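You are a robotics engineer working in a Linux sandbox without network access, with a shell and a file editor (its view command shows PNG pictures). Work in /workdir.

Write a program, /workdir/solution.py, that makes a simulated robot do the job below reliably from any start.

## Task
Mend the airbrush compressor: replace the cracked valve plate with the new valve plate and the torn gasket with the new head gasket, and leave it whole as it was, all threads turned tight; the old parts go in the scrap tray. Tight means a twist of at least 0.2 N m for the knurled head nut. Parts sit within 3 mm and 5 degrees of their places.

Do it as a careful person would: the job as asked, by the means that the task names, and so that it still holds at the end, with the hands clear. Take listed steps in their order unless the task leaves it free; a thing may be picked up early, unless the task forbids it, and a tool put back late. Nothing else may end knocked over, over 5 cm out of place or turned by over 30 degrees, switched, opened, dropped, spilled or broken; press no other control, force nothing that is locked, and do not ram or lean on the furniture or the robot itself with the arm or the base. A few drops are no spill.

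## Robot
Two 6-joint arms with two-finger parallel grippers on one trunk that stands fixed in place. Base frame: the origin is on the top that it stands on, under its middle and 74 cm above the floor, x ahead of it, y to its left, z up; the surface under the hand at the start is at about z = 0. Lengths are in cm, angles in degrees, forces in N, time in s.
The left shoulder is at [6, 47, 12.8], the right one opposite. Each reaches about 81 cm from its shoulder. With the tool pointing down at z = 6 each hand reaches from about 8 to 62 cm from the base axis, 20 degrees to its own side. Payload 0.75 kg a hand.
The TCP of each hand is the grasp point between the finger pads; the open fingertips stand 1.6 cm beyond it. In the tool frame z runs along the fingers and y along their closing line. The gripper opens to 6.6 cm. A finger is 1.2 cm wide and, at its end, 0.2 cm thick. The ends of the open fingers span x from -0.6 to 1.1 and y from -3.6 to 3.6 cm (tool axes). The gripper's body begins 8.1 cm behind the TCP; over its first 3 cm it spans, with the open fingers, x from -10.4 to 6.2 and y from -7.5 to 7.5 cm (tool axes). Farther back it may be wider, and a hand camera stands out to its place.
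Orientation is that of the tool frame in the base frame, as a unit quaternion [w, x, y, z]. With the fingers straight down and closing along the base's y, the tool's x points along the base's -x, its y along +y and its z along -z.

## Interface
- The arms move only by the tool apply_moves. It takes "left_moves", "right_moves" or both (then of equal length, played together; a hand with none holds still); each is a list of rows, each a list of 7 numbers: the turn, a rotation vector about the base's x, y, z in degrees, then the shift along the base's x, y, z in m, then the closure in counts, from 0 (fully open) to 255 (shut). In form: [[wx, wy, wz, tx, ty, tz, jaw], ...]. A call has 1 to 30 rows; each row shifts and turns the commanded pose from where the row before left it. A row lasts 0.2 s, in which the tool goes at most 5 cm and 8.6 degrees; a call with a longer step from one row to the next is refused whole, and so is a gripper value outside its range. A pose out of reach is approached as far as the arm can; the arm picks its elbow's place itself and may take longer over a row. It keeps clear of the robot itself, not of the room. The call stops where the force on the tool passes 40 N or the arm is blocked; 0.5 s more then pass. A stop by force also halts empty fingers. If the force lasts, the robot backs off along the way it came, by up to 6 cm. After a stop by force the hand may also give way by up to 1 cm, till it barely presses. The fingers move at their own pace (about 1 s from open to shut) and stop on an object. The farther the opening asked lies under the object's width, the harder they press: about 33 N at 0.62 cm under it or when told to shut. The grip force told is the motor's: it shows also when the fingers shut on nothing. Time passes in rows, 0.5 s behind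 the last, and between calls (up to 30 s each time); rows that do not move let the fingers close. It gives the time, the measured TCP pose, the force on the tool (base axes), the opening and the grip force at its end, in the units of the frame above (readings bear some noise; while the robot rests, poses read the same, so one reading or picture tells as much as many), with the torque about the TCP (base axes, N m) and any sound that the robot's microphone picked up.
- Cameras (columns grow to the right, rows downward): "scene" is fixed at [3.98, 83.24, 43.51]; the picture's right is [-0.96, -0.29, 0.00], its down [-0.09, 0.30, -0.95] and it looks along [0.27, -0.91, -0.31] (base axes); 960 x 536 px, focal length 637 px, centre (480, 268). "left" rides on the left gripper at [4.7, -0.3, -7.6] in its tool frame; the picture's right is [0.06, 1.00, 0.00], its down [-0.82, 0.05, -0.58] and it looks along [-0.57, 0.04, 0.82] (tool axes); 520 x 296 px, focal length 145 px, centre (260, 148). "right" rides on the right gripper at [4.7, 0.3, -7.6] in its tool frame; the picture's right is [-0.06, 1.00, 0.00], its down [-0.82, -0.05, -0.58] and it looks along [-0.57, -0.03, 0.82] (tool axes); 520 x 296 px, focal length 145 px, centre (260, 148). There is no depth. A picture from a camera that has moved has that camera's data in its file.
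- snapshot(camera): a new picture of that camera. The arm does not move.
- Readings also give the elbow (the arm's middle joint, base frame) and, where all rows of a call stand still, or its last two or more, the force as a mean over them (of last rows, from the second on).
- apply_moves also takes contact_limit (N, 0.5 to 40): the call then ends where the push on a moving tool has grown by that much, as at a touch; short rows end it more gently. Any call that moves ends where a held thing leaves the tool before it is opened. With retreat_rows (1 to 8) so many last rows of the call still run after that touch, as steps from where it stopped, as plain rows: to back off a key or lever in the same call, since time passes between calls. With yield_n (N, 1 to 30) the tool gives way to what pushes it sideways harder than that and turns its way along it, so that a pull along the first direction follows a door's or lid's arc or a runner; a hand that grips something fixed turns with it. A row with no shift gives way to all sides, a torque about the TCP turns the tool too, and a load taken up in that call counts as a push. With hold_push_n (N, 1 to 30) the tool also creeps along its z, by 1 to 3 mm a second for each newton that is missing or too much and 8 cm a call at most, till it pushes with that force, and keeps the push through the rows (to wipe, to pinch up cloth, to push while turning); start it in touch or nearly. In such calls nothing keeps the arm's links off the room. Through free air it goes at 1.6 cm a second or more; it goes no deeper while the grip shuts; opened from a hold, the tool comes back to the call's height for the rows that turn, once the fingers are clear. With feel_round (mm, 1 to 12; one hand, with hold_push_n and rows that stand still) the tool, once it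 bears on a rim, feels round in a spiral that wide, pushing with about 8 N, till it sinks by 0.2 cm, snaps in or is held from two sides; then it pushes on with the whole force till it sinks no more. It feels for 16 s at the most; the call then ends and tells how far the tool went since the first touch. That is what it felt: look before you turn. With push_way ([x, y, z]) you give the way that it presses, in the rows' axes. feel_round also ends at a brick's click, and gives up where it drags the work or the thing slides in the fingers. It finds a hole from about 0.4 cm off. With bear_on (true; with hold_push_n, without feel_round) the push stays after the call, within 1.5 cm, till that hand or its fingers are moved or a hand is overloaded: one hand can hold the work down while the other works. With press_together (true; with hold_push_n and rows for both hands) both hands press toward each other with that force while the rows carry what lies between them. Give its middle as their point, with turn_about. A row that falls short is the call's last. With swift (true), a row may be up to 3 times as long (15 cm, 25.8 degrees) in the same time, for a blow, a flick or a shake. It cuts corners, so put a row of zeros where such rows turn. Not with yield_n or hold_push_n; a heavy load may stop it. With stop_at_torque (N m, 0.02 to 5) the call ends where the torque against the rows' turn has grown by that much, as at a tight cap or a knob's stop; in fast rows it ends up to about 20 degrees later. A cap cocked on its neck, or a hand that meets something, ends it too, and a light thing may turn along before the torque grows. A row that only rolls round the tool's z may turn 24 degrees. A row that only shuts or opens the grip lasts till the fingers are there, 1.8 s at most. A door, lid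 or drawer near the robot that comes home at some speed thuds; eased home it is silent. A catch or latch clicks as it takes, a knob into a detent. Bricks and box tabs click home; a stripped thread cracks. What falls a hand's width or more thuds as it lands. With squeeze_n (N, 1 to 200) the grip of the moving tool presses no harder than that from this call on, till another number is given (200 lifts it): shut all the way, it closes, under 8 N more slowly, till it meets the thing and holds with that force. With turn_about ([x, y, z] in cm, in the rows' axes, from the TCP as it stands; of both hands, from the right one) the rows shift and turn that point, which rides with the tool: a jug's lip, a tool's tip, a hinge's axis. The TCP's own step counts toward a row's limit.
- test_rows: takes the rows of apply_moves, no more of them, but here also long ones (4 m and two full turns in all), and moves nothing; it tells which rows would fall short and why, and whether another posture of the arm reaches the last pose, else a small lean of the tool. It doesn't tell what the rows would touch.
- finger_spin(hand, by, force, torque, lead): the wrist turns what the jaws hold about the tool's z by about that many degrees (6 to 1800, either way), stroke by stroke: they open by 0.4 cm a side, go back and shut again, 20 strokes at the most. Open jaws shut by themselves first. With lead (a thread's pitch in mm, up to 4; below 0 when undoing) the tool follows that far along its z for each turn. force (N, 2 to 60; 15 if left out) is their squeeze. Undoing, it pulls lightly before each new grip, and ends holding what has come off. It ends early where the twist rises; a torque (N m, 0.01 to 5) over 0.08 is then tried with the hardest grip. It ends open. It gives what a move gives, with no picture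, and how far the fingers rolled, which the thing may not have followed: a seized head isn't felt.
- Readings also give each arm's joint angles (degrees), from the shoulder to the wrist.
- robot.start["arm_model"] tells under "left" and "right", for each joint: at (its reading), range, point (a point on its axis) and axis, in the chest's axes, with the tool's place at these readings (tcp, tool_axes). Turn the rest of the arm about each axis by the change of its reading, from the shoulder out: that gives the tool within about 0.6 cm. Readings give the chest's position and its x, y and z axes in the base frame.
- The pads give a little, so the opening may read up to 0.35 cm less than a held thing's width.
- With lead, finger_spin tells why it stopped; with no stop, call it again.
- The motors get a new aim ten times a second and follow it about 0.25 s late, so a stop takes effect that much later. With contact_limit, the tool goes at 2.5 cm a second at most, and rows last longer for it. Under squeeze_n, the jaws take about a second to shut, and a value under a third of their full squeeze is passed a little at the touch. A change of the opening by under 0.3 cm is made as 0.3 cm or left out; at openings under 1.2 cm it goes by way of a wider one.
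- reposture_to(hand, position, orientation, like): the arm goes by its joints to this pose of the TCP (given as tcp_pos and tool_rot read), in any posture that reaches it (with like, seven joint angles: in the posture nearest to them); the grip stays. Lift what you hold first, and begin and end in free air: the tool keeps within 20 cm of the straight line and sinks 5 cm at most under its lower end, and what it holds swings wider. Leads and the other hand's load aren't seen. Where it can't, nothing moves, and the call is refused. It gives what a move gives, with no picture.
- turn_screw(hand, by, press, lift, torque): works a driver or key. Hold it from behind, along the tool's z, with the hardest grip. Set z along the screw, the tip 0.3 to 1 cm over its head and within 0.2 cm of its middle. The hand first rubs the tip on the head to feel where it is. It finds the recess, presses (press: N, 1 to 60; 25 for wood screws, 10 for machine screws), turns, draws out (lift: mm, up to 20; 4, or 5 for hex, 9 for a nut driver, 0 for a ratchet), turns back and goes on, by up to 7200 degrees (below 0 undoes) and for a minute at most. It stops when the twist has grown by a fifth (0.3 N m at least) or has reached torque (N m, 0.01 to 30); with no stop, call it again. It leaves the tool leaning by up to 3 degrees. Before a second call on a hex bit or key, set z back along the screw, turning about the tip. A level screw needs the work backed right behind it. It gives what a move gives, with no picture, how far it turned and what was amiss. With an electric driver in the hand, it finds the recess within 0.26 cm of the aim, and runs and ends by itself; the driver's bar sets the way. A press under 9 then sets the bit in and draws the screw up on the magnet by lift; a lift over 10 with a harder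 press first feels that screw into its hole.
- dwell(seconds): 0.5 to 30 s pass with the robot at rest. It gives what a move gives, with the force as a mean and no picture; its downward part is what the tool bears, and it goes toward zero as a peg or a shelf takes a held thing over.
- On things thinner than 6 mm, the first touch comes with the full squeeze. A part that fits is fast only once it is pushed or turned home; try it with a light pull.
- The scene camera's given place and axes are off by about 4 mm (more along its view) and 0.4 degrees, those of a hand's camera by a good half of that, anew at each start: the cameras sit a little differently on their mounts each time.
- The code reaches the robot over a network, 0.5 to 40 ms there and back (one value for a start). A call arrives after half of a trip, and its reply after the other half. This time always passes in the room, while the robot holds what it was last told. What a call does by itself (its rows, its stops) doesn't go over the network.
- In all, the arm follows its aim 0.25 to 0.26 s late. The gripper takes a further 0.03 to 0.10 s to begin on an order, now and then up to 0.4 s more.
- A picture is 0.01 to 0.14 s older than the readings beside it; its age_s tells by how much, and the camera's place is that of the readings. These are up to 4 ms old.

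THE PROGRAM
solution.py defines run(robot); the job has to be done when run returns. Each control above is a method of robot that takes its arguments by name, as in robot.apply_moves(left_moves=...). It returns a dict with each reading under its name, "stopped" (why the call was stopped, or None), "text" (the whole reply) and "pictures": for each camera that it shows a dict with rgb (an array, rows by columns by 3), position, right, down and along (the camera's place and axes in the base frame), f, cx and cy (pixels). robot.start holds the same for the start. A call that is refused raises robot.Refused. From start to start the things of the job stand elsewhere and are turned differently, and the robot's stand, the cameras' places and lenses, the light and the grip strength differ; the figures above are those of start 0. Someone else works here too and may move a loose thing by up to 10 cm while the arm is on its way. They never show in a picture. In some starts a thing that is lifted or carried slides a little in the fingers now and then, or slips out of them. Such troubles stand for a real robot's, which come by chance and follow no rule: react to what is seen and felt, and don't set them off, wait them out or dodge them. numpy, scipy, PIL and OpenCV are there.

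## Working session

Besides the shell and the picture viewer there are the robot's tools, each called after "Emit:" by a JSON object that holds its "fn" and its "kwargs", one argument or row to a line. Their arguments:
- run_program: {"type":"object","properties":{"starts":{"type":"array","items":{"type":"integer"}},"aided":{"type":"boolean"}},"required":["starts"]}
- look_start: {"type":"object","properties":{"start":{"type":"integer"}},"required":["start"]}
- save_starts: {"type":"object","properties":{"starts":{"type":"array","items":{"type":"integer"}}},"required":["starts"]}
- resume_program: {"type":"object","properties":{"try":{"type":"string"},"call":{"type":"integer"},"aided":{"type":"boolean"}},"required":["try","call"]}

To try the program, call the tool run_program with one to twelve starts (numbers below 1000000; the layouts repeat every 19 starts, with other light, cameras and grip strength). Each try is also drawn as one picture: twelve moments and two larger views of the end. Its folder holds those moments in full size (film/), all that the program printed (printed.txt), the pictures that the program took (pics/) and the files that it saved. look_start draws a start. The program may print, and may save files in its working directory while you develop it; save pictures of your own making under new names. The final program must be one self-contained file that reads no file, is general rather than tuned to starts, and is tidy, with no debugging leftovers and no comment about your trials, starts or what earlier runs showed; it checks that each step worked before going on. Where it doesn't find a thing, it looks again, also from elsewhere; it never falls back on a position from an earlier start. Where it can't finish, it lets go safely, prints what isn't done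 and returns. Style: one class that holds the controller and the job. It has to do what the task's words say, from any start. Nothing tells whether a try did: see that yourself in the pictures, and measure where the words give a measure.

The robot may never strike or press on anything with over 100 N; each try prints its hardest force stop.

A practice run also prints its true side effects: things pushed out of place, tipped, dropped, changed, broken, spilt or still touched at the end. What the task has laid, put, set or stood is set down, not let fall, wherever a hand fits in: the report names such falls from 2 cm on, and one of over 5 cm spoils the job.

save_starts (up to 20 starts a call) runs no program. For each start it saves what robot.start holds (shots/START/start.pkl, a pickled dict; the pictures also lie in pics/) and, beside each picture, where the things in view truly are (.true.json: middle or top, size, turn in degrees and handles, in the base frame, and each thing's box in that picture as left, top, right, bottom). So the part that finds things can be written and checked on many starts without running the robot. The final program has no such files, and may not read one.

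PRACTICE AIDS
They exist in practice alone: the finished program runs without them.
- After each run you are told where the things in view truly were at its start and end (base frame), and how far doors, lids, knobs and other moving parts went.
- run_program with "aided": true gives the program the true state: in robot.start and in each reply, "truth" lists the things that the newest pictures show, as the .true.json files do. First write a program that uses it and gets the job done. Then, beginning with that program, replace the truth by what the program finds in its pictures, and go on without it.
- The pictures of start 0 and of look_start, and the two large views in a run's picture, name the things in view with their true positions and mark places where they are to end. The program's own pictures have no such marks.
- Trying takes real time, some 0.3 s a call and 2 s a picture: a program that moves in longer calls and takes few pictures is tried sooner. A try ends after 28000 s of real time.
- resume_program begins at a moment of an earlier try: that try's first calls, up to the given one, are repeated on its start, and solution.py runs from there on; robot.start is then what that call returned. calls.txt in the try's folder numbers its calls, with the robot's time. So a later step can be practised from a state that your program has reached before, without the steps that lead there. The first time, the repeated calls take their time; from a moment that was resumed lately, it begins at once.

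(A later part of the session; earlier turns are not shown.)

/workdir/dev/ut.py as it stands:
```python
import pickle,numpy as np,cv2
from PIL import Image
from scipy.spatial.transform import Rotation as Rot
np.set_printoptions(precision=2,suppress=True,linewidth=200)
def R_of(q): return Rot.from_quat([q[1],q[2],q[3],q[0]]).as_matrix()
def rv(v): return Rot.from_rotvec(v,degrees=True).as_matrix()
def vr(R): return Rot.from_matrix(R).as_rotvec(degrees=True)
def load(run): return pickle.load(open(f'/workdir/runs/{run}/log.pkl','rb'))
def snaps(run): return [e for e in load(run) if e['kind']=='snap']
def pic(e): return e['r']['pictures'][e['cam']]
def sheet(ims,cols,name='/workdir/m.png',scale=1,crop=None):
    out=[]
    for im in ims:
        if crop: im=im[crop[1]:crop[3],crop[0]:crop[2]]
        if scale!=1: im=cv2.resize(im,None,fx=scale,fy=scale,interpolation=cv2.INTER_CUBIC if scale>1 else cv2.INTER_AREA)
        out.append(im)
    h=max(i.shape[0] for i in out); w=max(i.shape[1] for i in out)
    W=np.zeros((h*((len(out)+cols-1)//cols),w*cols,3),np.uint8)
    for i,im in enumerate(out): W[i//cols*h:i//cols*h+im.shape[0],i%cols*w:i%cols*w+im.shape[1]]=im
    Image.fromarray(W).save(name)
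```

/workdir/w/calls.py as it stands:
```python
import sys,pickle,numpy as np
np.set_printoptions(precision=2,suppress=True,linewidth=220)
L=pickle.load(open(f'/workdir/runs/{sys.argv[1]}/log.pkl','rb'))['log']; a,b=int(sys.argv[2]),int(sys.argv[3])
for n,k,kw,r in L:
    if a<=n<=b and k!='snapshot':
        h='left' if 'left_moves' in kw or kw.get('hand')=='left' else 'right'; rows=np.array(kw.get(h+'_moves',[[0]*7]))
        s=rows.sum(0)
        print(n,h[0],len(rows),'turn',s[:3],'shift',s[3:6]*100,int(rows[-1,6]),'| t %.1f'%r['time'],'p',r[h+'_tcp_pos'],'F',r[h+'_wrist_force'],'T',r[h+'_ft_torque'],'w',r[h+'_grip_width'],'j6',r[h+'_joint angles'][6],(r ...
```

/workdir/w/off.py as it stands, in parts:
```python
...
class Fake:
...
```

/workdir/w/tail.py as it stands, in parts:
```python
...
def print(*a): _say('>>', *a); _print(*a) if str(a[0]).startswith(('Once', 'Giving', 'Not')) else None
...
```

```bash
cd /workdir/w; python3 - <<'E'
from off import *
r=Fake(0).start['arm_model']
for h in r: print(h,r[h]['range'],r[h]['at'])
E
grep -h "shut.*sleeve" ../runs/02[0134]_*/trace.txt | awk '{print $5}' | sort -n | uniq -c | tr '\n' ' '; echo; cd ../runs; sed -n '/DROP 281/,/GONE/p' 024_start24/trace.txt | cut -c1-190 | head -24; echo; sed -n '/STEP 6/,/GONE/p' 024_start32/trace.txt | cut -c1-190 | head -24; grep "REPLY" 024_start20/trace.txt | grep -v thud | cut -c1-200 | head -5
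```

```text
left [[-175.0, 175.0], [-104.0, 70.0], [0.0, 0.0], [2.0, 178.0], [-175.0, 175.0], [-105.0, 126.0], [-175.0, 175.0]] [60.14, 24.81, 0.01, 31.01, 0.03, 125.39, 59.85]
right [[-175.0, 175.0], [-104.0, 70.0], [0.0, 0.0], [2.0, 178.0], [-175.0, 175.0], [-105.0, 126.0], [-175.0, 175.0]] [59.94, 18.71, 0.0, 41.06, 0.05, 121.35, 59.57]
     10 fingers       1 1.23       1 1.33       9 1.36       5 1.37      20 1.38      36 1.39      13 1.4       2 1.41       3 1.42       4 1.43       4 1.44       4 1.45       8 1.46       2 1.47      13 1.48       4 1.49       2 2.2       3 2.23       5 2.26 
DROP 281 281 head cover | home from [-0.4  -6.5  20.52] to [-0.03  0.37 15.9 ] tilt 0 yaw -125.0 [31.5, 1.9, 15.9]
  travel 282 left [25.11  8.03 16.    0.    0.    0.  ] miss [ 0.18 -0.01  3.84] [ 0.21 -0.3   0.08]
  search 283 head cover False 0 0  
  travel 284 left [25.11  8.03 16.    0.    0.   90.  ] miss [-0.01  0.13  3.94] [ 0.65 -0.05 -0.29]
  search 285 head cover False 0 0  
  travel 286 left [ 25.11   8.03  16.     0.     0.   -90.  ] miss [-0.21 -0.13  3.95] [-0.12  0.23  0.28]
  search 287 head cover False 0 0  
  travel 288 left [25.11  8.03 26.    0.    0.    0.  ] miss [-0.16  0.17  0.63] [-0.32 -0.5  -0.28]
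  search 289 head cover False 0.2 7  
  travel 290 left [25.11  8.03 26.    0.    0.   90.  ] miss [-0.19  0.15  1.05] [ 0.25 -0.38 -0.22]
  search 291 head cover False 0.25 7  
  travel 292 left [ 25.11   8.03  26.     0.     0.   -90.  ] miss [-0.26 -0.01  1.39] [-0.52 -0.09  0.36]
  search 293 head cover False 0.15 7  
  travel 294 left [22.  26.  31.   0.  18.  52.7] miss [-0.07 -0.29  0.3 ] [ 0.42 -0.45 -0.44]
  search 295 head cover False 0.35 7  
  travel 296 left [25.   20.   31.    0.    0.   54.87] miss [-0.3   0.22  0.51] [ 0.09 -0.11 -0.16]
  search 297 head cover False 0.17 4  
  travel 298 left [38.   20.   31.    0.    0.   40.16] miss [-0.51 -0.03  0.58] [ 0.18 -0.44  0.56]
  search 299 head cover False 0 0  
  travel 300 left [30.   44.18 28.    0.    0.    0.  ] miss [-0.1  -0.07  0.45] [ 0.36 -0.13  0.09]
  travel 302 right [24.88  3.27 16.    0.    0.    0.  ] miss [ 0.06 -0.38  6.79] [ 5.51 -2.26  0.08]
  search 303 head cover False 0 0  
  travel 304 right [24.88  3.27 16.    0.    0.   90.  ] miss [ 0.19 -0.01  6.33] [ 5.64 -2.21 -0.67]
  search 305 head cover False 0 0  

STEP 6 take the cylinder head off call 514 time 829.1
 route cylinder head park right park lean 12 to [  9. -16.   0.] -113 cpu 0.0
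  travel 515 left [30.   44.18 28.    0.    0.    0.  ] miss [ 0.06 -0.12  0.01] [-0.21  0.2  -0.65]
  travel 517 right [38.86 -3.11 23.09 11.01 -4.76 13.44] miss [-0.09 -0.49  0.34] [ 0.24 -0.01 -0.48]
  sight 518 compressor  False 0.37 4 chg [-0.  0.  0.  0.  0. -0.] 
  search 518 compressor False 0.38 7  
>> Once more: the compressor is not seen.
  travel 519 right [33.97 -9.57 28.    0.    0.    0.  ] miss [ 0.3   0.08 -0.26] [ 0.13 -0.07  0.14]
  search 520 compressor True 0.58 7 [  38.96   -2.9     0.     -0.     -0.   -113.39] off [-0.18 -0.08  0.61]
STEP 6 take the cylinder head off call 520 time 840.4
 route cylinder head park right park lean 12 to [  9. -16.   0.] -113 cpu 0.0
  travel 521 right [38.86 -3.11 23.09 11.01 -4.76 13.44] miss [-0.47 -0.27  0.56] [ 0.03  0.06 -0.16]
  sight 522 compressor  False 0.4 4 chg [0. 0. 0. 0. 0. 0.] 
  search 522 compressor False 0.4 7  
>> Once more: the compressor is not seen.
  travel 523 right [33.97 -9.57 28.    0.    0.    0.  ] miss [ 0.35 -0.02 -0.32] [0.04 0.36 0.08]
  search 524 compressor True 0.59 4 [  38.95   -2.9     0.     -0.     -0.   -113.39] off [-0.18 -0.08  0.61]
STEP 6 take the cylinder head off call 524 time 845.0
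 route cylinder head park right park lean 12 to [  9. -16.   0.] -113 cpu 0.0
  travel 525 right [38.86 -3.12 23.09 11.01 -4.76 13.43] miss [-0.5  -0.2   0.45] [-0.25  0.01 -0.08]
  sight 526 compressor  False 0.41 4 chg [-0. -0.  0.  0.  0.  0.] 
  search 526 compressor False 0.42 7  
>> Once more: the compressor is not seen.
  travel 527 right [33.97 -9.57 28.    0.    0.    0.  ] miss [ 0.28  0.07 -0.64] [-0.87  0.8  -0.03]
REPLY 907 stopped in row 17 (right hand): the force on the tool passed its limit at 44 N (the readings are from after the stop); the commanded pose is now the measured one []
REPLY 908 stopped in row 3 (right hand): the held thing left the tool; the commanded pose is now the measured one []
REPLY 910 stopped in row 1 (right hand): the force on the tool passed its limit at 54 N (the readings are from after the stop); the commanded pose is now the measured one []
REPLY 912 stopped in row 1 (right hand): the force on the tool passed its limit at 58 N (the readings are from after the stop); the commanded pose is now the measured one []
REPLY 914 stopped in row 1 (right hand): the force on the tool passed its limit at 64 N (the readings are from after the stop); the commanded pose is now the measured one []
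```

```bash
cd /workdir/runs; sed -n '/DROP 486/,/STEP 6/p' 024_start32/trace.txt | cut -c1-200 | head -40; echo; sed -n '/STEP 3/,/STEP 5/p' 024_start32/trace.txt | grep -E "DROP|shut|Once|search|STEP" | cut -c1-200;  echo; sed -n '/DROP 326/,/GONE/p' 024_start21/trace.txt | cut -c1-150 | head -3
```

```text
DROP 486 486 head cover | home from [ 0.07 -0.11 19.41] to [ 0.26  0.16 15.9 ] tilt 0 yaw -114.0 [39.0, -3.2, 15.9]
  travel 487 right [35.99 -6.87 23.    0.    0.    0.  ] miss [ 0.14  0.12 -0.44] [0.16 0.32 0.05]
  sight 488 head cover compressor True 0.44 4 chg [ 0.03  0.08  0.01 -0.03 -0.07 -1.06] ERR [ 0.01  0.04 -0.09] true [39.0, -3.2, 15.9] yaw -114.0 tilt 0
  travel 489 right [35.99 -6.87 23.    0.    0.   60.  ] miss [ 0.23  0.02 -0.09] [ 0.09 -0.02 -0.7 ]
  sight 490 head cover compressor True 0.72 1 chg [-0.95  0.04  0.05 -0.   -0.04  0.36] ERR [ 0.38  0.94 -0.05] true [39.0, -3.2, 15.9] yaw -114.0 tilt 0
  travel 491 right [ 35.99  -6.87  23.     0.     0.   -60.  ] miss [ 0.26  0.2  -0.35] [ 0.16 -0.03  0.21]
  sight 492 head cover compressor True 0.64 4 chg [ 0.3  -0.63  1.32  0.    0.04 -0.05] ERR [-0.74  0.08  1.22] true [39.0, -3.2, 15.9] yaw -114.0 tilt 0
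  travel 493 right [37.66 -4.49 16.    0.    0.    0.  ] miss [0.29 0.07 6.28] [ 3.5  -2.59 -0.67]
  search 494 head cover False 0 0  
  travel 495 right [37.66 -4.49 16.    0.    0.   90.  ] miss [0.29 0.09 6.24] [ 3.21 -2.34 -0.79]
  search 496 head cover False 0.18 4  
  travel 497 right [ 37.66  -4.49  16.     0.     0.   -90.  ] miss [0.32 0.21 5.61] [ 2.84 -2.35 -0.05]
  search 498 head cover False 0.19 4  
  travel 499 right [34.77 -8.37 26.    0.    0.    0.  ] miss [ 0.34  0.42 -0.86] [-0.29  0.48 -0.6 ]
  search 500 head cover False 0.19 6  
  travel 501 right [34.77 -8.37 26.    0.    0.   90.  ] miss [ 0.31  0.27 -0.64] [-0.49  0.39 -0.92]
  search 502 head cover False 0.26 6  
  travel 503 right [ 34.77  -8.37  26.     0.     0.   -90.  ] miss [ 0.27  0.31 -0.8 ] [-0.1   0.13  0.18]
  search 504 head cover False 0.34 7  
  travel 505 right [ 22.  -26.   31.    0.   18.  -52.7] miss [ 0.14  0.6  -0.28] [-0.09 -0.4  -0.16]
  search 506 head cover False 0.15 7  
  travel 507 right [ 25.   -20.    31.     0.     0.   -54.87] miss [ 0.02  0.   -0.27] [ 0.25 -0.03 -0.14]
  search 508 head cover False 0.21 7  
  travel 509 right [ 38.   -20.    31.     0.     0.   -40.16] miss [-0.08  0.22 -0.04] [ 0.23 -0.27 -0.22]
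  search 510 head cover False 0.27 6  
  travel 511 right [ 30.   -44.18  28.     0.     0.     0.  ] miss [ 0.15  0.47 -0.23] [ 0.27 -0.39 -0.12]
  travel 513 left [35.53  2.15 16.    0.    0.    0.  ] miss [0.17 0.42 6.69] [-4.98 -3.5   0.3 ]
  search 514 head cover True 0.4 6 [ 55.39   5.51   0.25  -0.18  -0.05 -93.9 ] ERR [ 16.48   8.34 -15.15] true [39.0, -3.2, 15.9] yaw -114.0 tilt 0
STEP 5 take the head cover off call 514 time 829.1
STEP 6 take the cylinder head off call 514 time 829.1

STEP 3 take the first sleeve off call 400 time 682.2
  shut 410 first sleeve 1.42 33.3
>> Once more: the first sleeve has slipped out of the fingers.
DROP 421 427 first sleeve | ODD from [ 9.11 -3.35 17.6 ] to [ 10.49 -12.12   0.6 ] tilt 180 yaw -55.0 [23.7, -7.7, 0.6]
STEP 4 take the second sleeve off call 427 time 715.0
  shut 439 second sleeve 1.39 32.8
>> Once more: the second sleeve has slipped out of the fingers.
DROP 454 460 second sleeve | plain from [18.79 -6.67  2.17] to [18.31 -6.54  0.6 ] tilt 0 yaw -91.0 [25.7, -17.1, 0.6]
  search 462 second sleeve True 0.7 6 [ 25.76 -16.94  -0.    -0.     0.     0.  ] ERR [-0.11  0.09 -0.  ] true [25.7, -17.1, 0.6] yaw -91.0 tilt 0
STEP 4 take the second sleeve off call 462 time 756.0
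STEP 5 take the head cover off call 462 time 756.0

DROP 326 326 second sleeve | home from [ 5.89 -0.76 20.52] to [ 3.05 -0.05 16.9 ] tilt 0 yaw -138.0 [24.4, -3.2, 16.9]
  travel 327 right [23.64 -5.12 23.    0.    0.    0.  ] miss [-0.58 -0.18  0.53] [ 0.04 -0.32  0.74]
  sight 328 second sleeve compressor False 0.0 4 chg [-0.  0.  0.  0.  0.  0.] 
```

```bash
cd /workdir/runs; sed -n '/STEP 1 /,/STEP 3/p' 024_start32/trace.txt | grep -vE "lower|lift " | cut -c1-200 | head -44
```

```text
STEP 1 take the first nut off call 38 time 57.6
  travel 39 right [  38.72   -1.08   22.54    6.51   -4.64 -160.  ] miss [ 0.16 -0.22  0.83] [ 4.72 -3.5   0.13]
  sight 40 compressor  True 0.59 1 chg [ 0.24 -0.28  0.    0.    0.   -0.4 ] off [-0.21 -0.16  1.19]
  sight 47 compressor  True 0.58 4 chg [-0.03  0.03  0.    0.    0.    0.01] off [-0.24 -0.13  1.2 ]
  settle 57 calls 5 [0.04 0.09] [ 0.02 -0.09] dz 0.56
  shut 58 first nut 2.48 32.8
  shut 63 first nut 2.38 12.1
  shut 67 first nut 2.38 12.4
  shut 71 first nut 2.38 12.2
  shut 75 first nut 2.38 16.3
  shut 79 first nut 2.38 16.0
  shut 83 first nut 2.38 16.4
  shut 87 first nut 2.38 16.3
REPLY 88 stopped in row 8 (right hand): the held thing left the tool; the commanded pose is now the measured one []
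REPLY 90 None ['right hand out of reach, approached as far as the arm can: row 9 (row 9: joint 6 at its end (1 is at the shoulder); short by 0.1 cm and 22.0 degrees)']
REPLY 92 None ['right hand out of reach, approached as far as the arm can: row 1 (row 1: joint 6 at its end (1 is at the shoulder); short by 2.2 cm and 2.0 degrees)']
 route first nut park right park lean 16 to [ 22.5 -16.    0. ] 62 cpu 0.0
  travel 99 right [38.32 -1.5  22.75 13.04 -9.27  0.  ] miss [ 0.35 -0.44 -0.13] [-1.32  0.26 -0.1 ]
  sight 100 compressor  False 0.12 4 chg [0. 0. 0. 0. 0. 0.] 
  search 100 compressor True 0.64 4 [  37.27   -2.82    0.     -0.     -0.   -106.66] off [-0.16 -0.2   0.34]
  sight 106 compressor  True 0.63 1 chg [-0.01  0.    0.    0.    0.   -0.03] off [-0.18 -0.2   0.31]
  shut 112 first nut 2.34 32.9
>> Once more: the first nut does not come off.
STEP 1 take the first nut off call 116 time 194.6
  travel 117 right [ 30.   -44.18  28.     0.     0.     0.  ] miss [ 0.27 -0.09  0.52] [-0.54  0.4   0.05]
  travel 120 left [  38.11    0.25   23.14   -8.24   -5.66 -160.  ] miss [0.1  0.33 0.64] [-4.55 -3.22  0.49]
  sight 121 compressor  True 0.65 1 chg [ 0.02  0.13  0.    0.    0.   -0.13] off [-0.15 -0.06  0.19]
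  sight 127 compressor  True 0.6 1 chg [ 0.02  0.06  0.    0.    0.   -0.05] off [-0.14 -0.    0.14]
  settle 139 calls 7 [ 0.06 -0.1 ] [ 0.04 -0.1 ] dz -0.23
  shut 140 first nut 2.38 33.9
  shut 145 first nut 2.44 12.7
REPLY 146 stopped in row 8 (left hand): the held thing left the tool; the commanded pose is now the measured one []
REPLY 148 None ['left hand out of reach, approached as far as the arm can: row 7 (row 7: joint 6 at its end (1 is at the shoulder); short by 0.1 cm and 5.0 degrees)']
  shut 150 first nut 0.0 0.0
>> Once more: the fingers did not shut on the first nut.
STEP 1 take the first nut off call 151 time 253.4
  travel 153 left [  38.29    0.16   23.14   -8.64   -5.96 -160.  ] miss [-0.04  0.24  1.33] [-3.46 -1.99  1.2 ]
  sight 154 compressor  True 0.65 2 chg [-0.41  1.41  0.    0.    0.   -6.78] off [-0.16 -0.1   0.36]
  sight 163 compressor  True 0.63 1 chg [-0.01  0.    0.    0.    0.    0.08] off [-0.17 -0.1   0.44]
  settle 170 calls 2 [-0.01 -0.14] [-0.01  0.07] dz 0.55
  shut 171 first nut 2.38 33.1
  shut 176 first nut 2.38 12.3
  shut 180 first nut 2.38 15.5
  shut 184 first nut 2.38 15.6
```

```bash
cd /workdir/runs; sed -n '/DROP 326/,/GONE/p' 024_start21/trace.txt | cut -c1-150 | head -7; cd ../w; python3 calls.py 024_start21 316 326 | cut -c1-200
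```

```text
DROP 326 326 second sleeve | home from [ 5.89 -0.76 20.52] to [ 3.05 -0.05 16.9 ] tilt 0 yaw -138.0 [24.4, -3.2, 16.9]
  travel 327 right [23.64 -5.12 23.    0.    0.    0.  ] miss [-0.58 -0.18  0.53] [ 0.04 -0.32  0.74]
  sight 328 second sleeve compressor False 0.0 4 chg [-0.  0.  0.  0.  0.  0.] 
  travel 329 right [23.64 -5.12 23.    0.    0.   60.  ] miss [-0.59 -0.05  0.54] [ 0.22 -0.04 -0.11]
  sight 330 second sleeve compressor False 0.0 4 chg [-0.  0.  0.  0.  0.  0.] 
  travel 331 right [ 23.64  -5.12  23.     0.     0.   -60.  ] miss [-0.59 -0.04  0.55] [-0.09 -0.14  0.83]
  sight 332 second sleeve compressor False 0.0 4 chg [-0.  0.  0.  0.  0.  0.] 
316 r 2 turn [0. 0. 0.] shift [0.   0.03 0.7 ] 255 | t 455.5 p [24.25, -3.12, 19.3] F [-1.8, -5.3, -4.0] T [0.04, -0.02, 0.02] w 1.4 j6 2.9  
317 r 2 turn [0. 0. 0.] shift [0.01 0.05 0.7 ] 255 | t 456.5 p [24.27, -3.08, 20.29] F [-2.4, -7.9, -4.5] T [0.06, -0.06, -0.06] w 1.4 j6 2.9  
318 r 2 turn [0. 0. 0.] shift [0.01 0.03 0.7 ] 255 | t 457.4 p [24.24, -3.1, 21.14] F [-3.4, -9.4, -3.5] T [0.1, -0.02, -0.09] w 1.4 j6 2.9  
319 r 2 turn [0. 0. 0.] shift [0.01 0.03 0.7 ] 255 | t 458.3 p [24.23, -3.15, 21.81] F [-4.6, -9.1, -4.5] T [0.11, -0.06, -0.04] w 1.4 j6 2.9  
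320 r 2 turn [0. 0. 0.] shift [0.02 0.05 0.7 ] 255 | t 459.2 p [24.28, -3.01, 22.46] F [-4.2, -9.8, -5.3] T [0.1, -0.04, -0.08] w 1.4 j6 2.8  
322 r 3 turn [-0.42 -0.8  22.75] shift [-2.36 -2.29  0.25] 162 | t 460.4 p [22.13, -4.88, 22.38] F [3.6, 9.8, 3.4] T [-0.05, 0.0, -0.09] w 2.38 j6 -17.7  
323 r 1 turn [0 0 0] shift [0 0 0] 255 | t 461.6 p [22.1, -4.92, 22.34] F [3.8, 9.4, 2.7] T [-0.14, 0.0, -0.07] w 0.0 j6 -18.3  
324 r 1 turn [0. 0. 0.] shift [0. 0. 0.] 212 | t 462.5 p [22.08, -5.07, 22.33] F [1.1, 0.1, -0.9] T [0.09, -0.03, 0.06] w 1.09 j6 -18.3  
325 r 1 turn [0 0 0] shift [0 0 0] 0 | t 466.0 p [22.06, -5.06, 22.38] F [1.4, 1.1, -0.9] T [0.11, -0.01, 0.08] w 1.09 j6 -18.2  
```

```bash
cd /workdir/w; ls; wc -l core.py; sed -n 1,420p core.py
```

```text
bench.py
bench_before.txt
calls.py
core.py
core_019.py
core_021.py
core_024.py
dr.py
drop.py
dt.py
mk.py
off.py
plan_test.py
rp.py
t1.py
t2.py
t3.py
t4.py
t5.py
t6.py
t7.py
t8.py
tail.py
v1.py
v2.py
v3.py
v4.py
v5.py
v6.py
v7.py
1369 core.py
"""Mends the airbrush compressor: fits the new valve plate and head gasket and scraps the old ones.

Everything is found in the hand cameras' pictures by fitting shape models to colour edges. Each
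sight of the compressor also refines the arms' joint offsets and the cameras' mounts.
Lengths are in cm and angles in degrees; a pose is a 4 x 4 matrix. A part's frame lies in the
middle of its underside, the compressor's on the table under its head, with x along the studs' line.
"""
from collections import namedtuple

import cv2
import numpy as np
from numpy.linalg import inv, norm
from scipy.spatial.transform import Rotation

HANDS = ('left', 'right')
JOINTS = [0, 1, 3, 4, 5, 6]                 # the readings that belong to real joints
SHOULDER = {'left': np.array([6, 47, 12.8]), 'right': np.array([6, -47, 12.8])}
REACH, CLOSEST = 59.5, 17.8                 # how far from its shoulder a wrist can work
WRIST, FINGERTIP, OPEN = 20., 1.6, 6.6
DOWN = np.diag([-1., 1, -1, 1])             # the tool pointing down, its camera looking along x

STUD, STUD_TIP = 3.1, 19.                   # the studs' distance from the middle, and their height
THREAD, PITCH = .6, .1                      # how far a nut is screwed down, and how far by each turn
TURNS, STROKE = 360 * THREAD / PITCH, 315   # a stroke of whole eighths keeps the fingers on the knurl's flats
MARGIN = 1.3                                # room round the hand where it lays a part down
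LIMITS = (16, .2), (28, .2), (40, -1.5)     # steepest lean and least room for picking up, the gentlest first
TOUCH = 8.5                                 # N of upward force beyond all friction
TIGHT = .33                                 # N m that the nuts are given, beyond the wrist's friction

# Where a part's holes are tried, one after the other, relative to where the studs are seen.
PROBES = [(0, 0)] * 2 + [(radius * np.cos(angle), radius * np.sin(angle)) for radius, count in ((.15, 4), (.28, 8))
                         for angle in np.arange(count) * 2 * np.pi / count]

# seat: height on the compressor; along: place on the studs' line; spare: left below the fingertips
Part = namedtuple('Part', 'length width height colour seat along spare', defaults=(0, 0, 0))
PARTS = {
    'cracked plate': Part(8.8, 5., .8, 'soot', 11.8),
    'valve plate': Part(8.8, 5., .8, 'metal', 11.8),
    'torn gasket': Part(9.4, 5.8, .5, 'rust', 12.6, 0, -.15),
    'head gasket': Part(9.4, 5.8, .5, 'green', 12.6, 0, -.15),
    'cylinder head': Part(8.8, 5.2, 2.2, 'metal', 13.1, 0, .5),
    'head cover': Part(9.2, 5.6, 1., 'dark', 15.3, 0, .1),
    'first sleeve': Part(1.6, 1.6, 1.2, 'grey', 16.3, -STUD, .2),
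    'second sleeve': Part(1.6, 1.6, 1.2, 'grey', 16.3, STUD, .2),
    'first nut': Part(2.6, 2.6, 1.3, 'brass', 17.5, -STUD, .15),
    'second nut': Part(2.6, 2.6, 1.3, 'brass', 17.5, STUD, .15),
    'scrap tray': Part(19., 15., 2.5, 'red'),
}
SPARES = ('valve plate', 'head gasket')
SCRAP = ('torn gasket', 'cracked plate')
COVERS = ('head cover', 'cylinder head')
SLEEVES = ('first sleeve', 'second sleeve')
NUTS = ('first nut', 'second nut')

# log red/green and its spread, log blue/green and its spread, range of log brightness over the table's
COLOURS = {
    'table': (-.21, .06, -.15, .06, -.9, .35), 'dark': (0, .07, .01, .07, -3, -.45),
    'metal': (0, .06, 0, .06, -.6, .6), 'grey': (0, .06, 0, .06, -1.1, .6), 'light': (0, .06, 0, .06, -.2, .7),
    'black': (0, .2, 0, .2, -4, -1.5), 'blue': (-.42, .2, .4, .16, -1.6, 0),
    'brass': (.22, .12, -1.1, .4, -1, .5), 'green': (-.75, .2, -.4, .1, -.5, .5),
    'rust': (.4, .1, -.22, .08, -1.3, -.3), 'soot': (.17, .08, -.17, .08, -1.2, -.25),
    'red': (.9, .25, -.05, .1, -1.5, 0),
}
# Shapes of unknown colour: a 'hole' has edges, a 'mirror' only backs those of others, a 'mask' hides them.
SHADES = [*COLOURS, 'hole', 'mirror', 'mask']
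TABLE, MIRROR, MASK = (SHADES.index(shade) for shade in ('table', 'mirror', 'mask'))
KINDRED = ('dark', 'metal', 'grey', 'light', 'black', 'hole', 'mirror', 'mask'), ('rust', 'soot')    # easily confused
MATCH, SURE = .36, .7                       # share of a model's edges borne out: at least, and beyond doubt

CELL = .5
GRID = np.stack(np.meshgrid(np.arange(0, 47, CELL), np.arange(-46, 46, CELL), [0.]), -1)[:, :, 0]


def pose(place=(0, 0, 0), turn=(0, 0, 0)):
    """The pose with that place and rotation vector."""
    matrix = np.eye(4)
    matrix[:3, :3] = cv2.Rodrigues(np.radians(np.asarray(turn, float)))[0]
    matrix[:3, 3] = place
    return matrix


def flat(x, y, yaw=0, z=0):
    return pose((x, y, z), (0, 0, yaw))


def raised(matrix, by):
    return pose((0, 0, by)) @ matrix


def turn_of(matrix):
    return Rotation.from_matrix(matrix[:3, :3]).as_rotvec(degrees=True)


def twist_of(matrix):
    return np.r_[matrix[:3, 3], turn_of(matrix)]


def bearing(vector):
    return np.degrees(np.arctan2(vector[1], vector[0]))


def tilt_of(matrix):
    return np.degrees(np.arccos(np.clip(matrix[2, 2], -1, 1)))


def wrap(angle, span=360):
    return (angle + span / 2) % span - span / 2


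def moved(matrix, points):
    return np.asarray(points) @ matrix[:3, :3].T + matrix[:3, 3]


def lattice(xs, ys, zs):
    return np.array([[x, y, z] for x in xs for y in ys for z in zs], float)


def box(x0, x1, y0, y1, z0, z1, rounding=0):
    """The corners of a box."""
    corners = lattice((x0 + rounding, x1 - rounding), (y0 + rounding, y1 - rounding), (z0 + rounding, z1 - rounding))
    if not rounding:
        return corners
    ways = np.array([[i, j, 3 - i - j] for i in range(4) for j in range(4 - i)], float)
    ways *= rounding / norm(ways, axis=1, keepdims=True)
    return (corners[:, None] + lattice(*[(-1, 1)] * 3)[:, None] * ways).reshape(-1, 3)


def rod(axis, a, b, radius, low, high, low_rounding=0, high_rounding=0):
    """The corners of a cylinder along 'x', 'y' or 'z' whose other two coordinates are a and b."""
    around = np.linspace(0, 2 * np.pi, 32, endpoint=False)
    rings = []
    for end, way, rounding in ((low, 1, low_rounding), (high, -1, high_rounding)):
        for angle in np.radians([0, 30, 60, 90] if rounding else [0]):
            r, level = radius - rounding * (1 - np.sin(angle)), end + way * rounding * (1 - np.cos(angle))
            rings.append(np.c_[a + r * np.cos(around), b + r * np.sin(around), np.full(32, level)])
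    return np.vstack(rings)[:, {'x': [2, 0, 1], 'y': [0, 2, 1], 'z': [0, 1, 2]}[axis]]


# A shape is a convex body: (corners, shade, layer). Higher layers hide lower ones.
BODY = [
    (box(-7.43, -4.59, -6.04, 6.04, 1.4, 1.61), 'dark', 3),
    (box(10.68, 13.52, -6.04, 6.04, 1.4, 1.61), 'dark', 3),
    (rod('x', 0, 5.93, 2.06, -14.3, -11.23, .3, .3), 'metal', 9),
    (rod('x', 0, 5.93, 3.98, -10.28, -4.62, .55), 'dark', 9),
    (box(-4.57, 4.3, -4.17, 4.17, 1.78, 9.88, .61), 'blue', 9),
    (rod('x', 0, 5.93, 4.46, 4.4, 11.59), 'blue', 9),
    (rod('x', 0, 5.93, 4.59, 11.59, 14.23, 0, .66), 'dark', 9),
    (box(7.87, 10.63, -7.53, -4.77, 6.15, 8.41), 'metal', 9),
    (rod('z', 9.25, -6.15, 1.05, 8.41, 10.05), 'dark', 9),
    (rod('y', 9.25, 7.38, 1.66, -9.03, -7.57), 'dark', 9),
    (rod('z', 0, 0, 2.6, 9.6, 11.4), 'mask', 11),
]


class Mender:
    """The controller and the job.

    A LookupError means that a thing is not where it was taken to be, and the step is begun anew;
    a RuntimeError ends the job.
    """

    def __init__(self, robot):
        self.robot = robot
        self.reading = robot.start
        self.links = {hand: self.arm_links(hand) for hand in HANDS}
        self.aim = {hand: self.read_pose(hand) for hand in HANDS}      # the commanded poses
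        self.jaw = {hand: 0 for hand in HANDS}
        # For each arm six joint offsets and its camera's shift and turn; then the compressor's x, y and yaw.
        self.state = np.zeros(27)
        self.spread = np.diag(np.r_[([2.5] * 6 + [.3] * 6) * 2, 50, 50, 90] ** 2)
        self.located = False
        # What bears each thing (the table, the compressor, the tray or a hand), and the thing's pose in that frame.
        # A part that has fallen and does not lie flat on the table is 'astray'.
        self.things = {name: ('compressor', self.seat(name)) for name in SCRAP + COVERS + SLEEVES + NUTS}
        self.lost = []                                                 # things whose place is in doubt
        self.wound = {name: 0 for name in NUTS}                        # degrees that each nut has been run down
        self.free = np.zeros(GRID.shape[:2], bool)                     # where the table was last seen bare

    # ---------------------------------------------------------------- where things are

    @staticmethod
    def is_round(name):
        return name in SLEEVES + NUTS

    @staticmethod
    def seat(name):
        return pose((PARTS[name].along, 0, PARTS[name].seat))

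    def frame(self, bearer):
        if bearer in HANDS:
            return self.tool(bearer)
        return np.eye(4) if bearer in ('table', 'astray') else self.where(bearer)

    def where(self, name):
        if name == 'compressor':
            return flat(*self.state[24:])
        bearer, place = self.things[name]
        return self.frame(bearer) @ place

    @staticmethod
    def middle(name, place):
        return moved(place, (0, 0, PARTS[name].height / 2))

    @staticmethod
    def turned(name, place, turn):
        """A part's pose after a turn about its middle, in its own axes."""
        half = PARTS[name].height / 2
        return place @ pose((0, 0, half), turn) @ pose((0, 0, -half))

    def on_its_side(self, name):
        return self.is_round(name) and self.things[name][0] == 'astray' and tilt_of(self.where(name)) > 45

    def note(self, name, bearer, place):
        self.things[name] = (bearer, inv(self.frame(bearer)) @ place)

    def borne_by(self, bearer):
        return [name for name in self.things if self.things[name][0] == bearer]

    def missed(self, name, how):
        """Notes that a thing has to be looked for, and returns the error to raise."""
        if name not in self.lost:
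            self.lost.append(name)
        return LookupError(f'the {name} {how}')

    # ---------------------------------------------------------------- the arms' geometry

    def arm_links(self, hand):
        model, chest = self.reading['arm_model'][hand], np.array(self.reading['chest position'])
        axes = np.array(model['axis'], float)[JOINTS]
        tool = pose(np.array(model['tcp']) + chest, turn_of(np.array(model['tool_axes']).T))
        return (np.array(model['at'])[JOINTS], np.array(model['point'])[JOINTS] + chest,
                axes / norm(axes, axis=1, keepdims=True), tool)

    def forward(self, hand, joints):
        """The tool's pose at these joint angles, and how it shifts and turns by a degree of each joint."""
        zero, points, axes, tool = self.links[hand]
        chain, pivots, ways = np.eye(4), [], []
        for angle, point, axis in zip(joints - zero, points, axes):
            pivots.append(moved(chain, point))
            ways.append(chain[:3, :3] @ axis)
            chain = chain @ pose(point, axis * angle) @ pose(-point)
        chain = chain @ tool
        return chain, np.c_[np.radians(np.cross(ways, chain[:3, 3] - pivots)), ways].T

    def inverse(self, hand, goal, joints):
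        """The joint angles for a tool pose, from angles nearby."""
        for _ in range(4):
            now, slopes = self.forward(hand, joints)
            miss = np.r_[goal[:3, 3] - now[:3, 3], turn_of(goal @ inv(now))]
            joints = joints + np.clip(np.linalg.solve(slopes.T @ slopes + 1e-4 * np.eye(6), slopes.T @ miss), -20, 20)
        return joints

    def displacement(self, hand, joints, by):
        """How the hand is displaced when its joints stand by that much off these angles."""
        return self.forward(hand, joints + by)[0] @ inv(self.forward(hand, joints)[0])

    @staticmethod
    def share(hand):
        """The entries of the state that hold an arm's errors."""
        return np.arange(12) + 12 * HANDS.index(hand)

    def joints(self, hand):
        return np.array(self.reading[hand + '_joint angles'], float)[JOINTS]

    def read_pose(self, hand):
        w, x, y, z = self.reading[hand + '_tool_rot']
        return pose(self.reading[hand + '_tcp_pos'], Rotation.from_quat([x, y, z, w]).as_rotvec(degrees=True))

    def tool(self, hand):
        """Where the tool truly is."""
        return self.displacement(hand, self.joints(hand), self.state[self.share(hand)[:6]]) @ self.read_pose(hand)

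    def camera(self, picture, state=None):
        """Where the camera truly was."""
        errors = (self.state if state is None else state)[self.share(picture['hand'])]
        return (self.displacement(picture['hand'], picture['joints'], errors[:6]) @ picture['pose']
                @ pose(errors[6:9], errors[9:]))

    def learn(self, picture, seen, weights):
        """Refines the state by a sight of the compressor (a Kalman filter). False if the sight cannot be right."""
        noise = 2 * inv(weights + 1e-4 * np.eye(6)) + np.diag([.015] * 3 + [.06] * 3) ** 2
        used = np.r_[self.share(picture['hand']), 24:27]

        def miss(state):
            return twist_of(inv(seen) @ inv(self.camera(picture, state)) @ flat(*state[24:]))

        for shifted in ((.01, .01, .03), (5, 5, 15)):
            spread, state = self.spread.copy(), self.state
            spread[used, used] += np.r_[[.07] * 6, [0] * 6, shifted] ** 2
            for _ in range(4):
                base, slopes = miss(state), np.zeros((6, 27))
                for index in used:
                    slopes[:, index] = (miss(state + .01 * np.eye(27)[index]) - base) / .01
                surprise = -base - slopes @ (self.state - state)
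                trust = inv(slopes @ spread @ slopes.T + noise)
                gain = spread @ slopes.T @ trust
                state = self.state + gain @ surprise
            if surprise @ trust @ surprise < 45:
                spread -= gain @ slopes @ spread
                self.state, self.spread = state, (spread + spread.T) / 2
                return True
        return False

    # ---------------------------------------------------------------- shape models

    def part_shapes(self, name):
        part = PARTS[name]
        x, y, z = part.length / 2, part.width / 2, part.height
        if name == 'scrap tray':
            return [(box(-x, x, -y, y, 0, z), part.colour, .1)]
        if self.on_its_side(name):
            return [(rod('z', 0, 0, y - .06, 0, z), part.colour, part.width)]
        if name in NUTS:
            shapes = [(rod('z', 0, 0, 1.27, 0, z, .1, .1), part.colour, z)]
        elif name in SLEEVES:
            top = 'light' if name in self.borne_by('compressor') else part.colour     # against the dark cover
            shapes = [(rod('z', 0, 0, .812, 0, z), 'mirror', z), (rod('z', 0, 0, .812, z, z), top, z + .01)]
        else:
            marks = [(rod('z', along, 0, .38, z, z), 'hole') for along in (-STUD, STUD)]
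            if name.endswith('gasket'):
                marks.append((rod('z', 0, 0, 1.66, z, z), 'hole'))
            if name.endswith('plate'):
                marks += [(box(-1.2, 1.2, side - .33, side + .33, z, z), 'blue' if name in SPARES else 'dark')
                          for side in (-.77, .77)]
            return [(box(-x, x, -y, y, 0, z), part.colour, z)] + [(*mark, z + .01) for mark in marks]
        if name not in self.borne_by('compressor'):
            shapes.append((rod('z', 0, 0, .32, z, z), 'black', z + .02))
        return shapes

    def compressor_shapes(self, without=None):
        fitted = self.borne_by('compressor')
        top = {name: self.things[name][1][2, 3] + PARTS[name].height for name in fitted}
        uppermost = max((name for name in fitted if not self.is_round(name)), key=top.get, default=None)
        shapes = BODY + [(box(-4.12, 4.12, -2.21, 2.21, 11.4, 11.8), 'mask' if fitted else 'metal', 11.8)]
        if not fitted:
            shapes.append((rod('z', 0, 0, 1.64, 11.8, 11.8), 'soot', 11.81))
        for name in fitted:
            if name != without:
                place, bare = self.things[name][1], self.is_round(name) or name == uppermost
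                shapes += [(moved(place, corners), shade if bare else 'mask', layer + place[2, 3])
                           for corners, shade, layer in self.part_shapes(name)]
        for along in (-STUD, STUD):
            foot = max([11.8] + [top[name] for name in fitted if PARTS[name].along in (0, along)])
            if foot < 17.2:
                shapes.append((rod('z', along, 0, .22, foot, 17.2), 'mask', 17.2))
            if foot < STUD_TIP - .1:
                shapes.append((rod('z', along, 0, .29, max(foot, 17.2), STUD_TIP, 0, .1), 'metal', STUD_TIP))
        return shapes

    @staticmethod
    def finger_shapes(opening):
        finger = np.array([[-.7, 0, 1.7], [1.2, 0, 1.7], [-.7, .4, 1.7], [1.2, .4, 1.7], [-1.3, -.1, -5],
                           [2, -.1, -5], [-1.3, 4, -4], [2.2, 4, -3.2], [2.2, 9, -4.6]]) + [0, opening / 2, 0]
        return [(corners, 'mask', 99) for corners in (finger, finger * [1, -1, 1], box(-6, 2, -9, 9, -7, -5.5))]

    def scenery(self, picture, without=None):
        """All that is known to be there but the one thing, as shapes in the camera's frame."""
        groups = [(self.where(name), self.part_shapes(name)) for name in self.things
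                  if name != without and self.things[name][0] != 'compressor']
        if self.located and without != 'compressor':
            groups.append((self.where('compressor'), self.compressor_shapes(without)))
        camera = self.camera(picture)
        groups.append((camera @ inv(self.mount(picture)), self.finger_shapes(picture['opening'])))
        return [(moved(inv(camera) @ place, corners), shade, layer + place[2, 3])
                for place, shapes in groups for corners, shade, layer in shapes]

    def mount(self, picture):
        """The camera's pose in the tool's frame."""
        errors = self.state[self.share(picture['hand'])]
        return picture['mount'] @ pose(errors[6:9], errors[9:])

    # ---------------------------------------------------------------- pictures

    def look(self, hand):
        """Takes a picture with a hand's camera."""
        picture = self.develop(hand, self.robot.snapshot(camera=hand)['pictures'][hand])
        if self.located:
            self.chart(picture)
        return picture

    def develop(self, hand, shot):
        """Rates each pixel for each shade, with the table's colour as the white balance."""
        logs = np.log(cv2.GaussianBlur(shot['rgb'].astype('f4'), (0, 0), .6) + 8)
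        tints = np.stack([logs[..., 0] - logs[..., 1], logs[..., 2] - logs[..., 1], logs[..., 1]], -1)
        table = tints[((tints > [-.4, -.33, 4.4]) & (tints < [-.1, -.03, 6])).all(-1)]
        if len(table) > 2000:
            tints += [-.21, -.15, 0] - np.median(table, 0)
        else:
            tints -= [0, 0, 5.17]
        red, blue, light = np.moveaxis(tints, -1, 0)
        likeness = []
        for mid_red, red_spread, mid_blue, blue_spread, darkest, lightest in COLOURS.values():
            distance = (((red - mid_red) / red_spread) ** 2 + ((blue - mid_blue) / blue_spread) ** 2
                        + ((light - np.clip(light, darkest, lightest)) / .15) ** 2)
            likeness.append(1 / (1 + (distance / 5) ** 2))
        likeness += [np.zeros_like(light)] * (len(SHADES) - len(COLOURS))
        place = pose(shot['position'], turn_of(np.stack([shot['right'], shot['down'], shot['along']], 1)))
        return dict(hand=hand, joints=self.joints(hand), pose=place, mount=inv(self.read_pose(hand)) @ place,
                    opening=self.reading[hand + '_grip_width'], rgb=shot['rgb'].astype('f4'),
                    likeness=np.stack(likeness, -1), focal=shot['f'], centre=np.array([shot['cx'], shot['cy']]) - .5)

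    @staticmethod
    def project(picture, points):
        return points[..., :2] / np.maximum(points[..., 2:], .3) * picture['focal'] + picture['centre']

    @staticmethod
    def sample(image, pixels, blend=cv2.INTER_LINEAR):
        pixels = pixels.astype('f4')
        return cv2.remap(image, pixels[..., 0], pixels[..., 1], blend)

    def paint(self, picture, shapes):
        """Which shape shows at each half pixel (-1 for none), each shape's outline, and its rank from the back."""
        canvas = np.full(2 * np.array(picture['rgb'].shape[:2]), -1, np.int32)
        order = sorted(range(len(shapes)), key=lambda k: (shapes[k][2], -norm(shapes[k][0].mean(0))))
        outlines = {}
        for k in order:
            corners = shapes[k][0]
            if corners[:, 2].max() > .5:
                pixels = self.project(picture, corners)
                hull = cv2.convexHull(pixels.astype('f4'), returnPoints=False)[:, 0]
```

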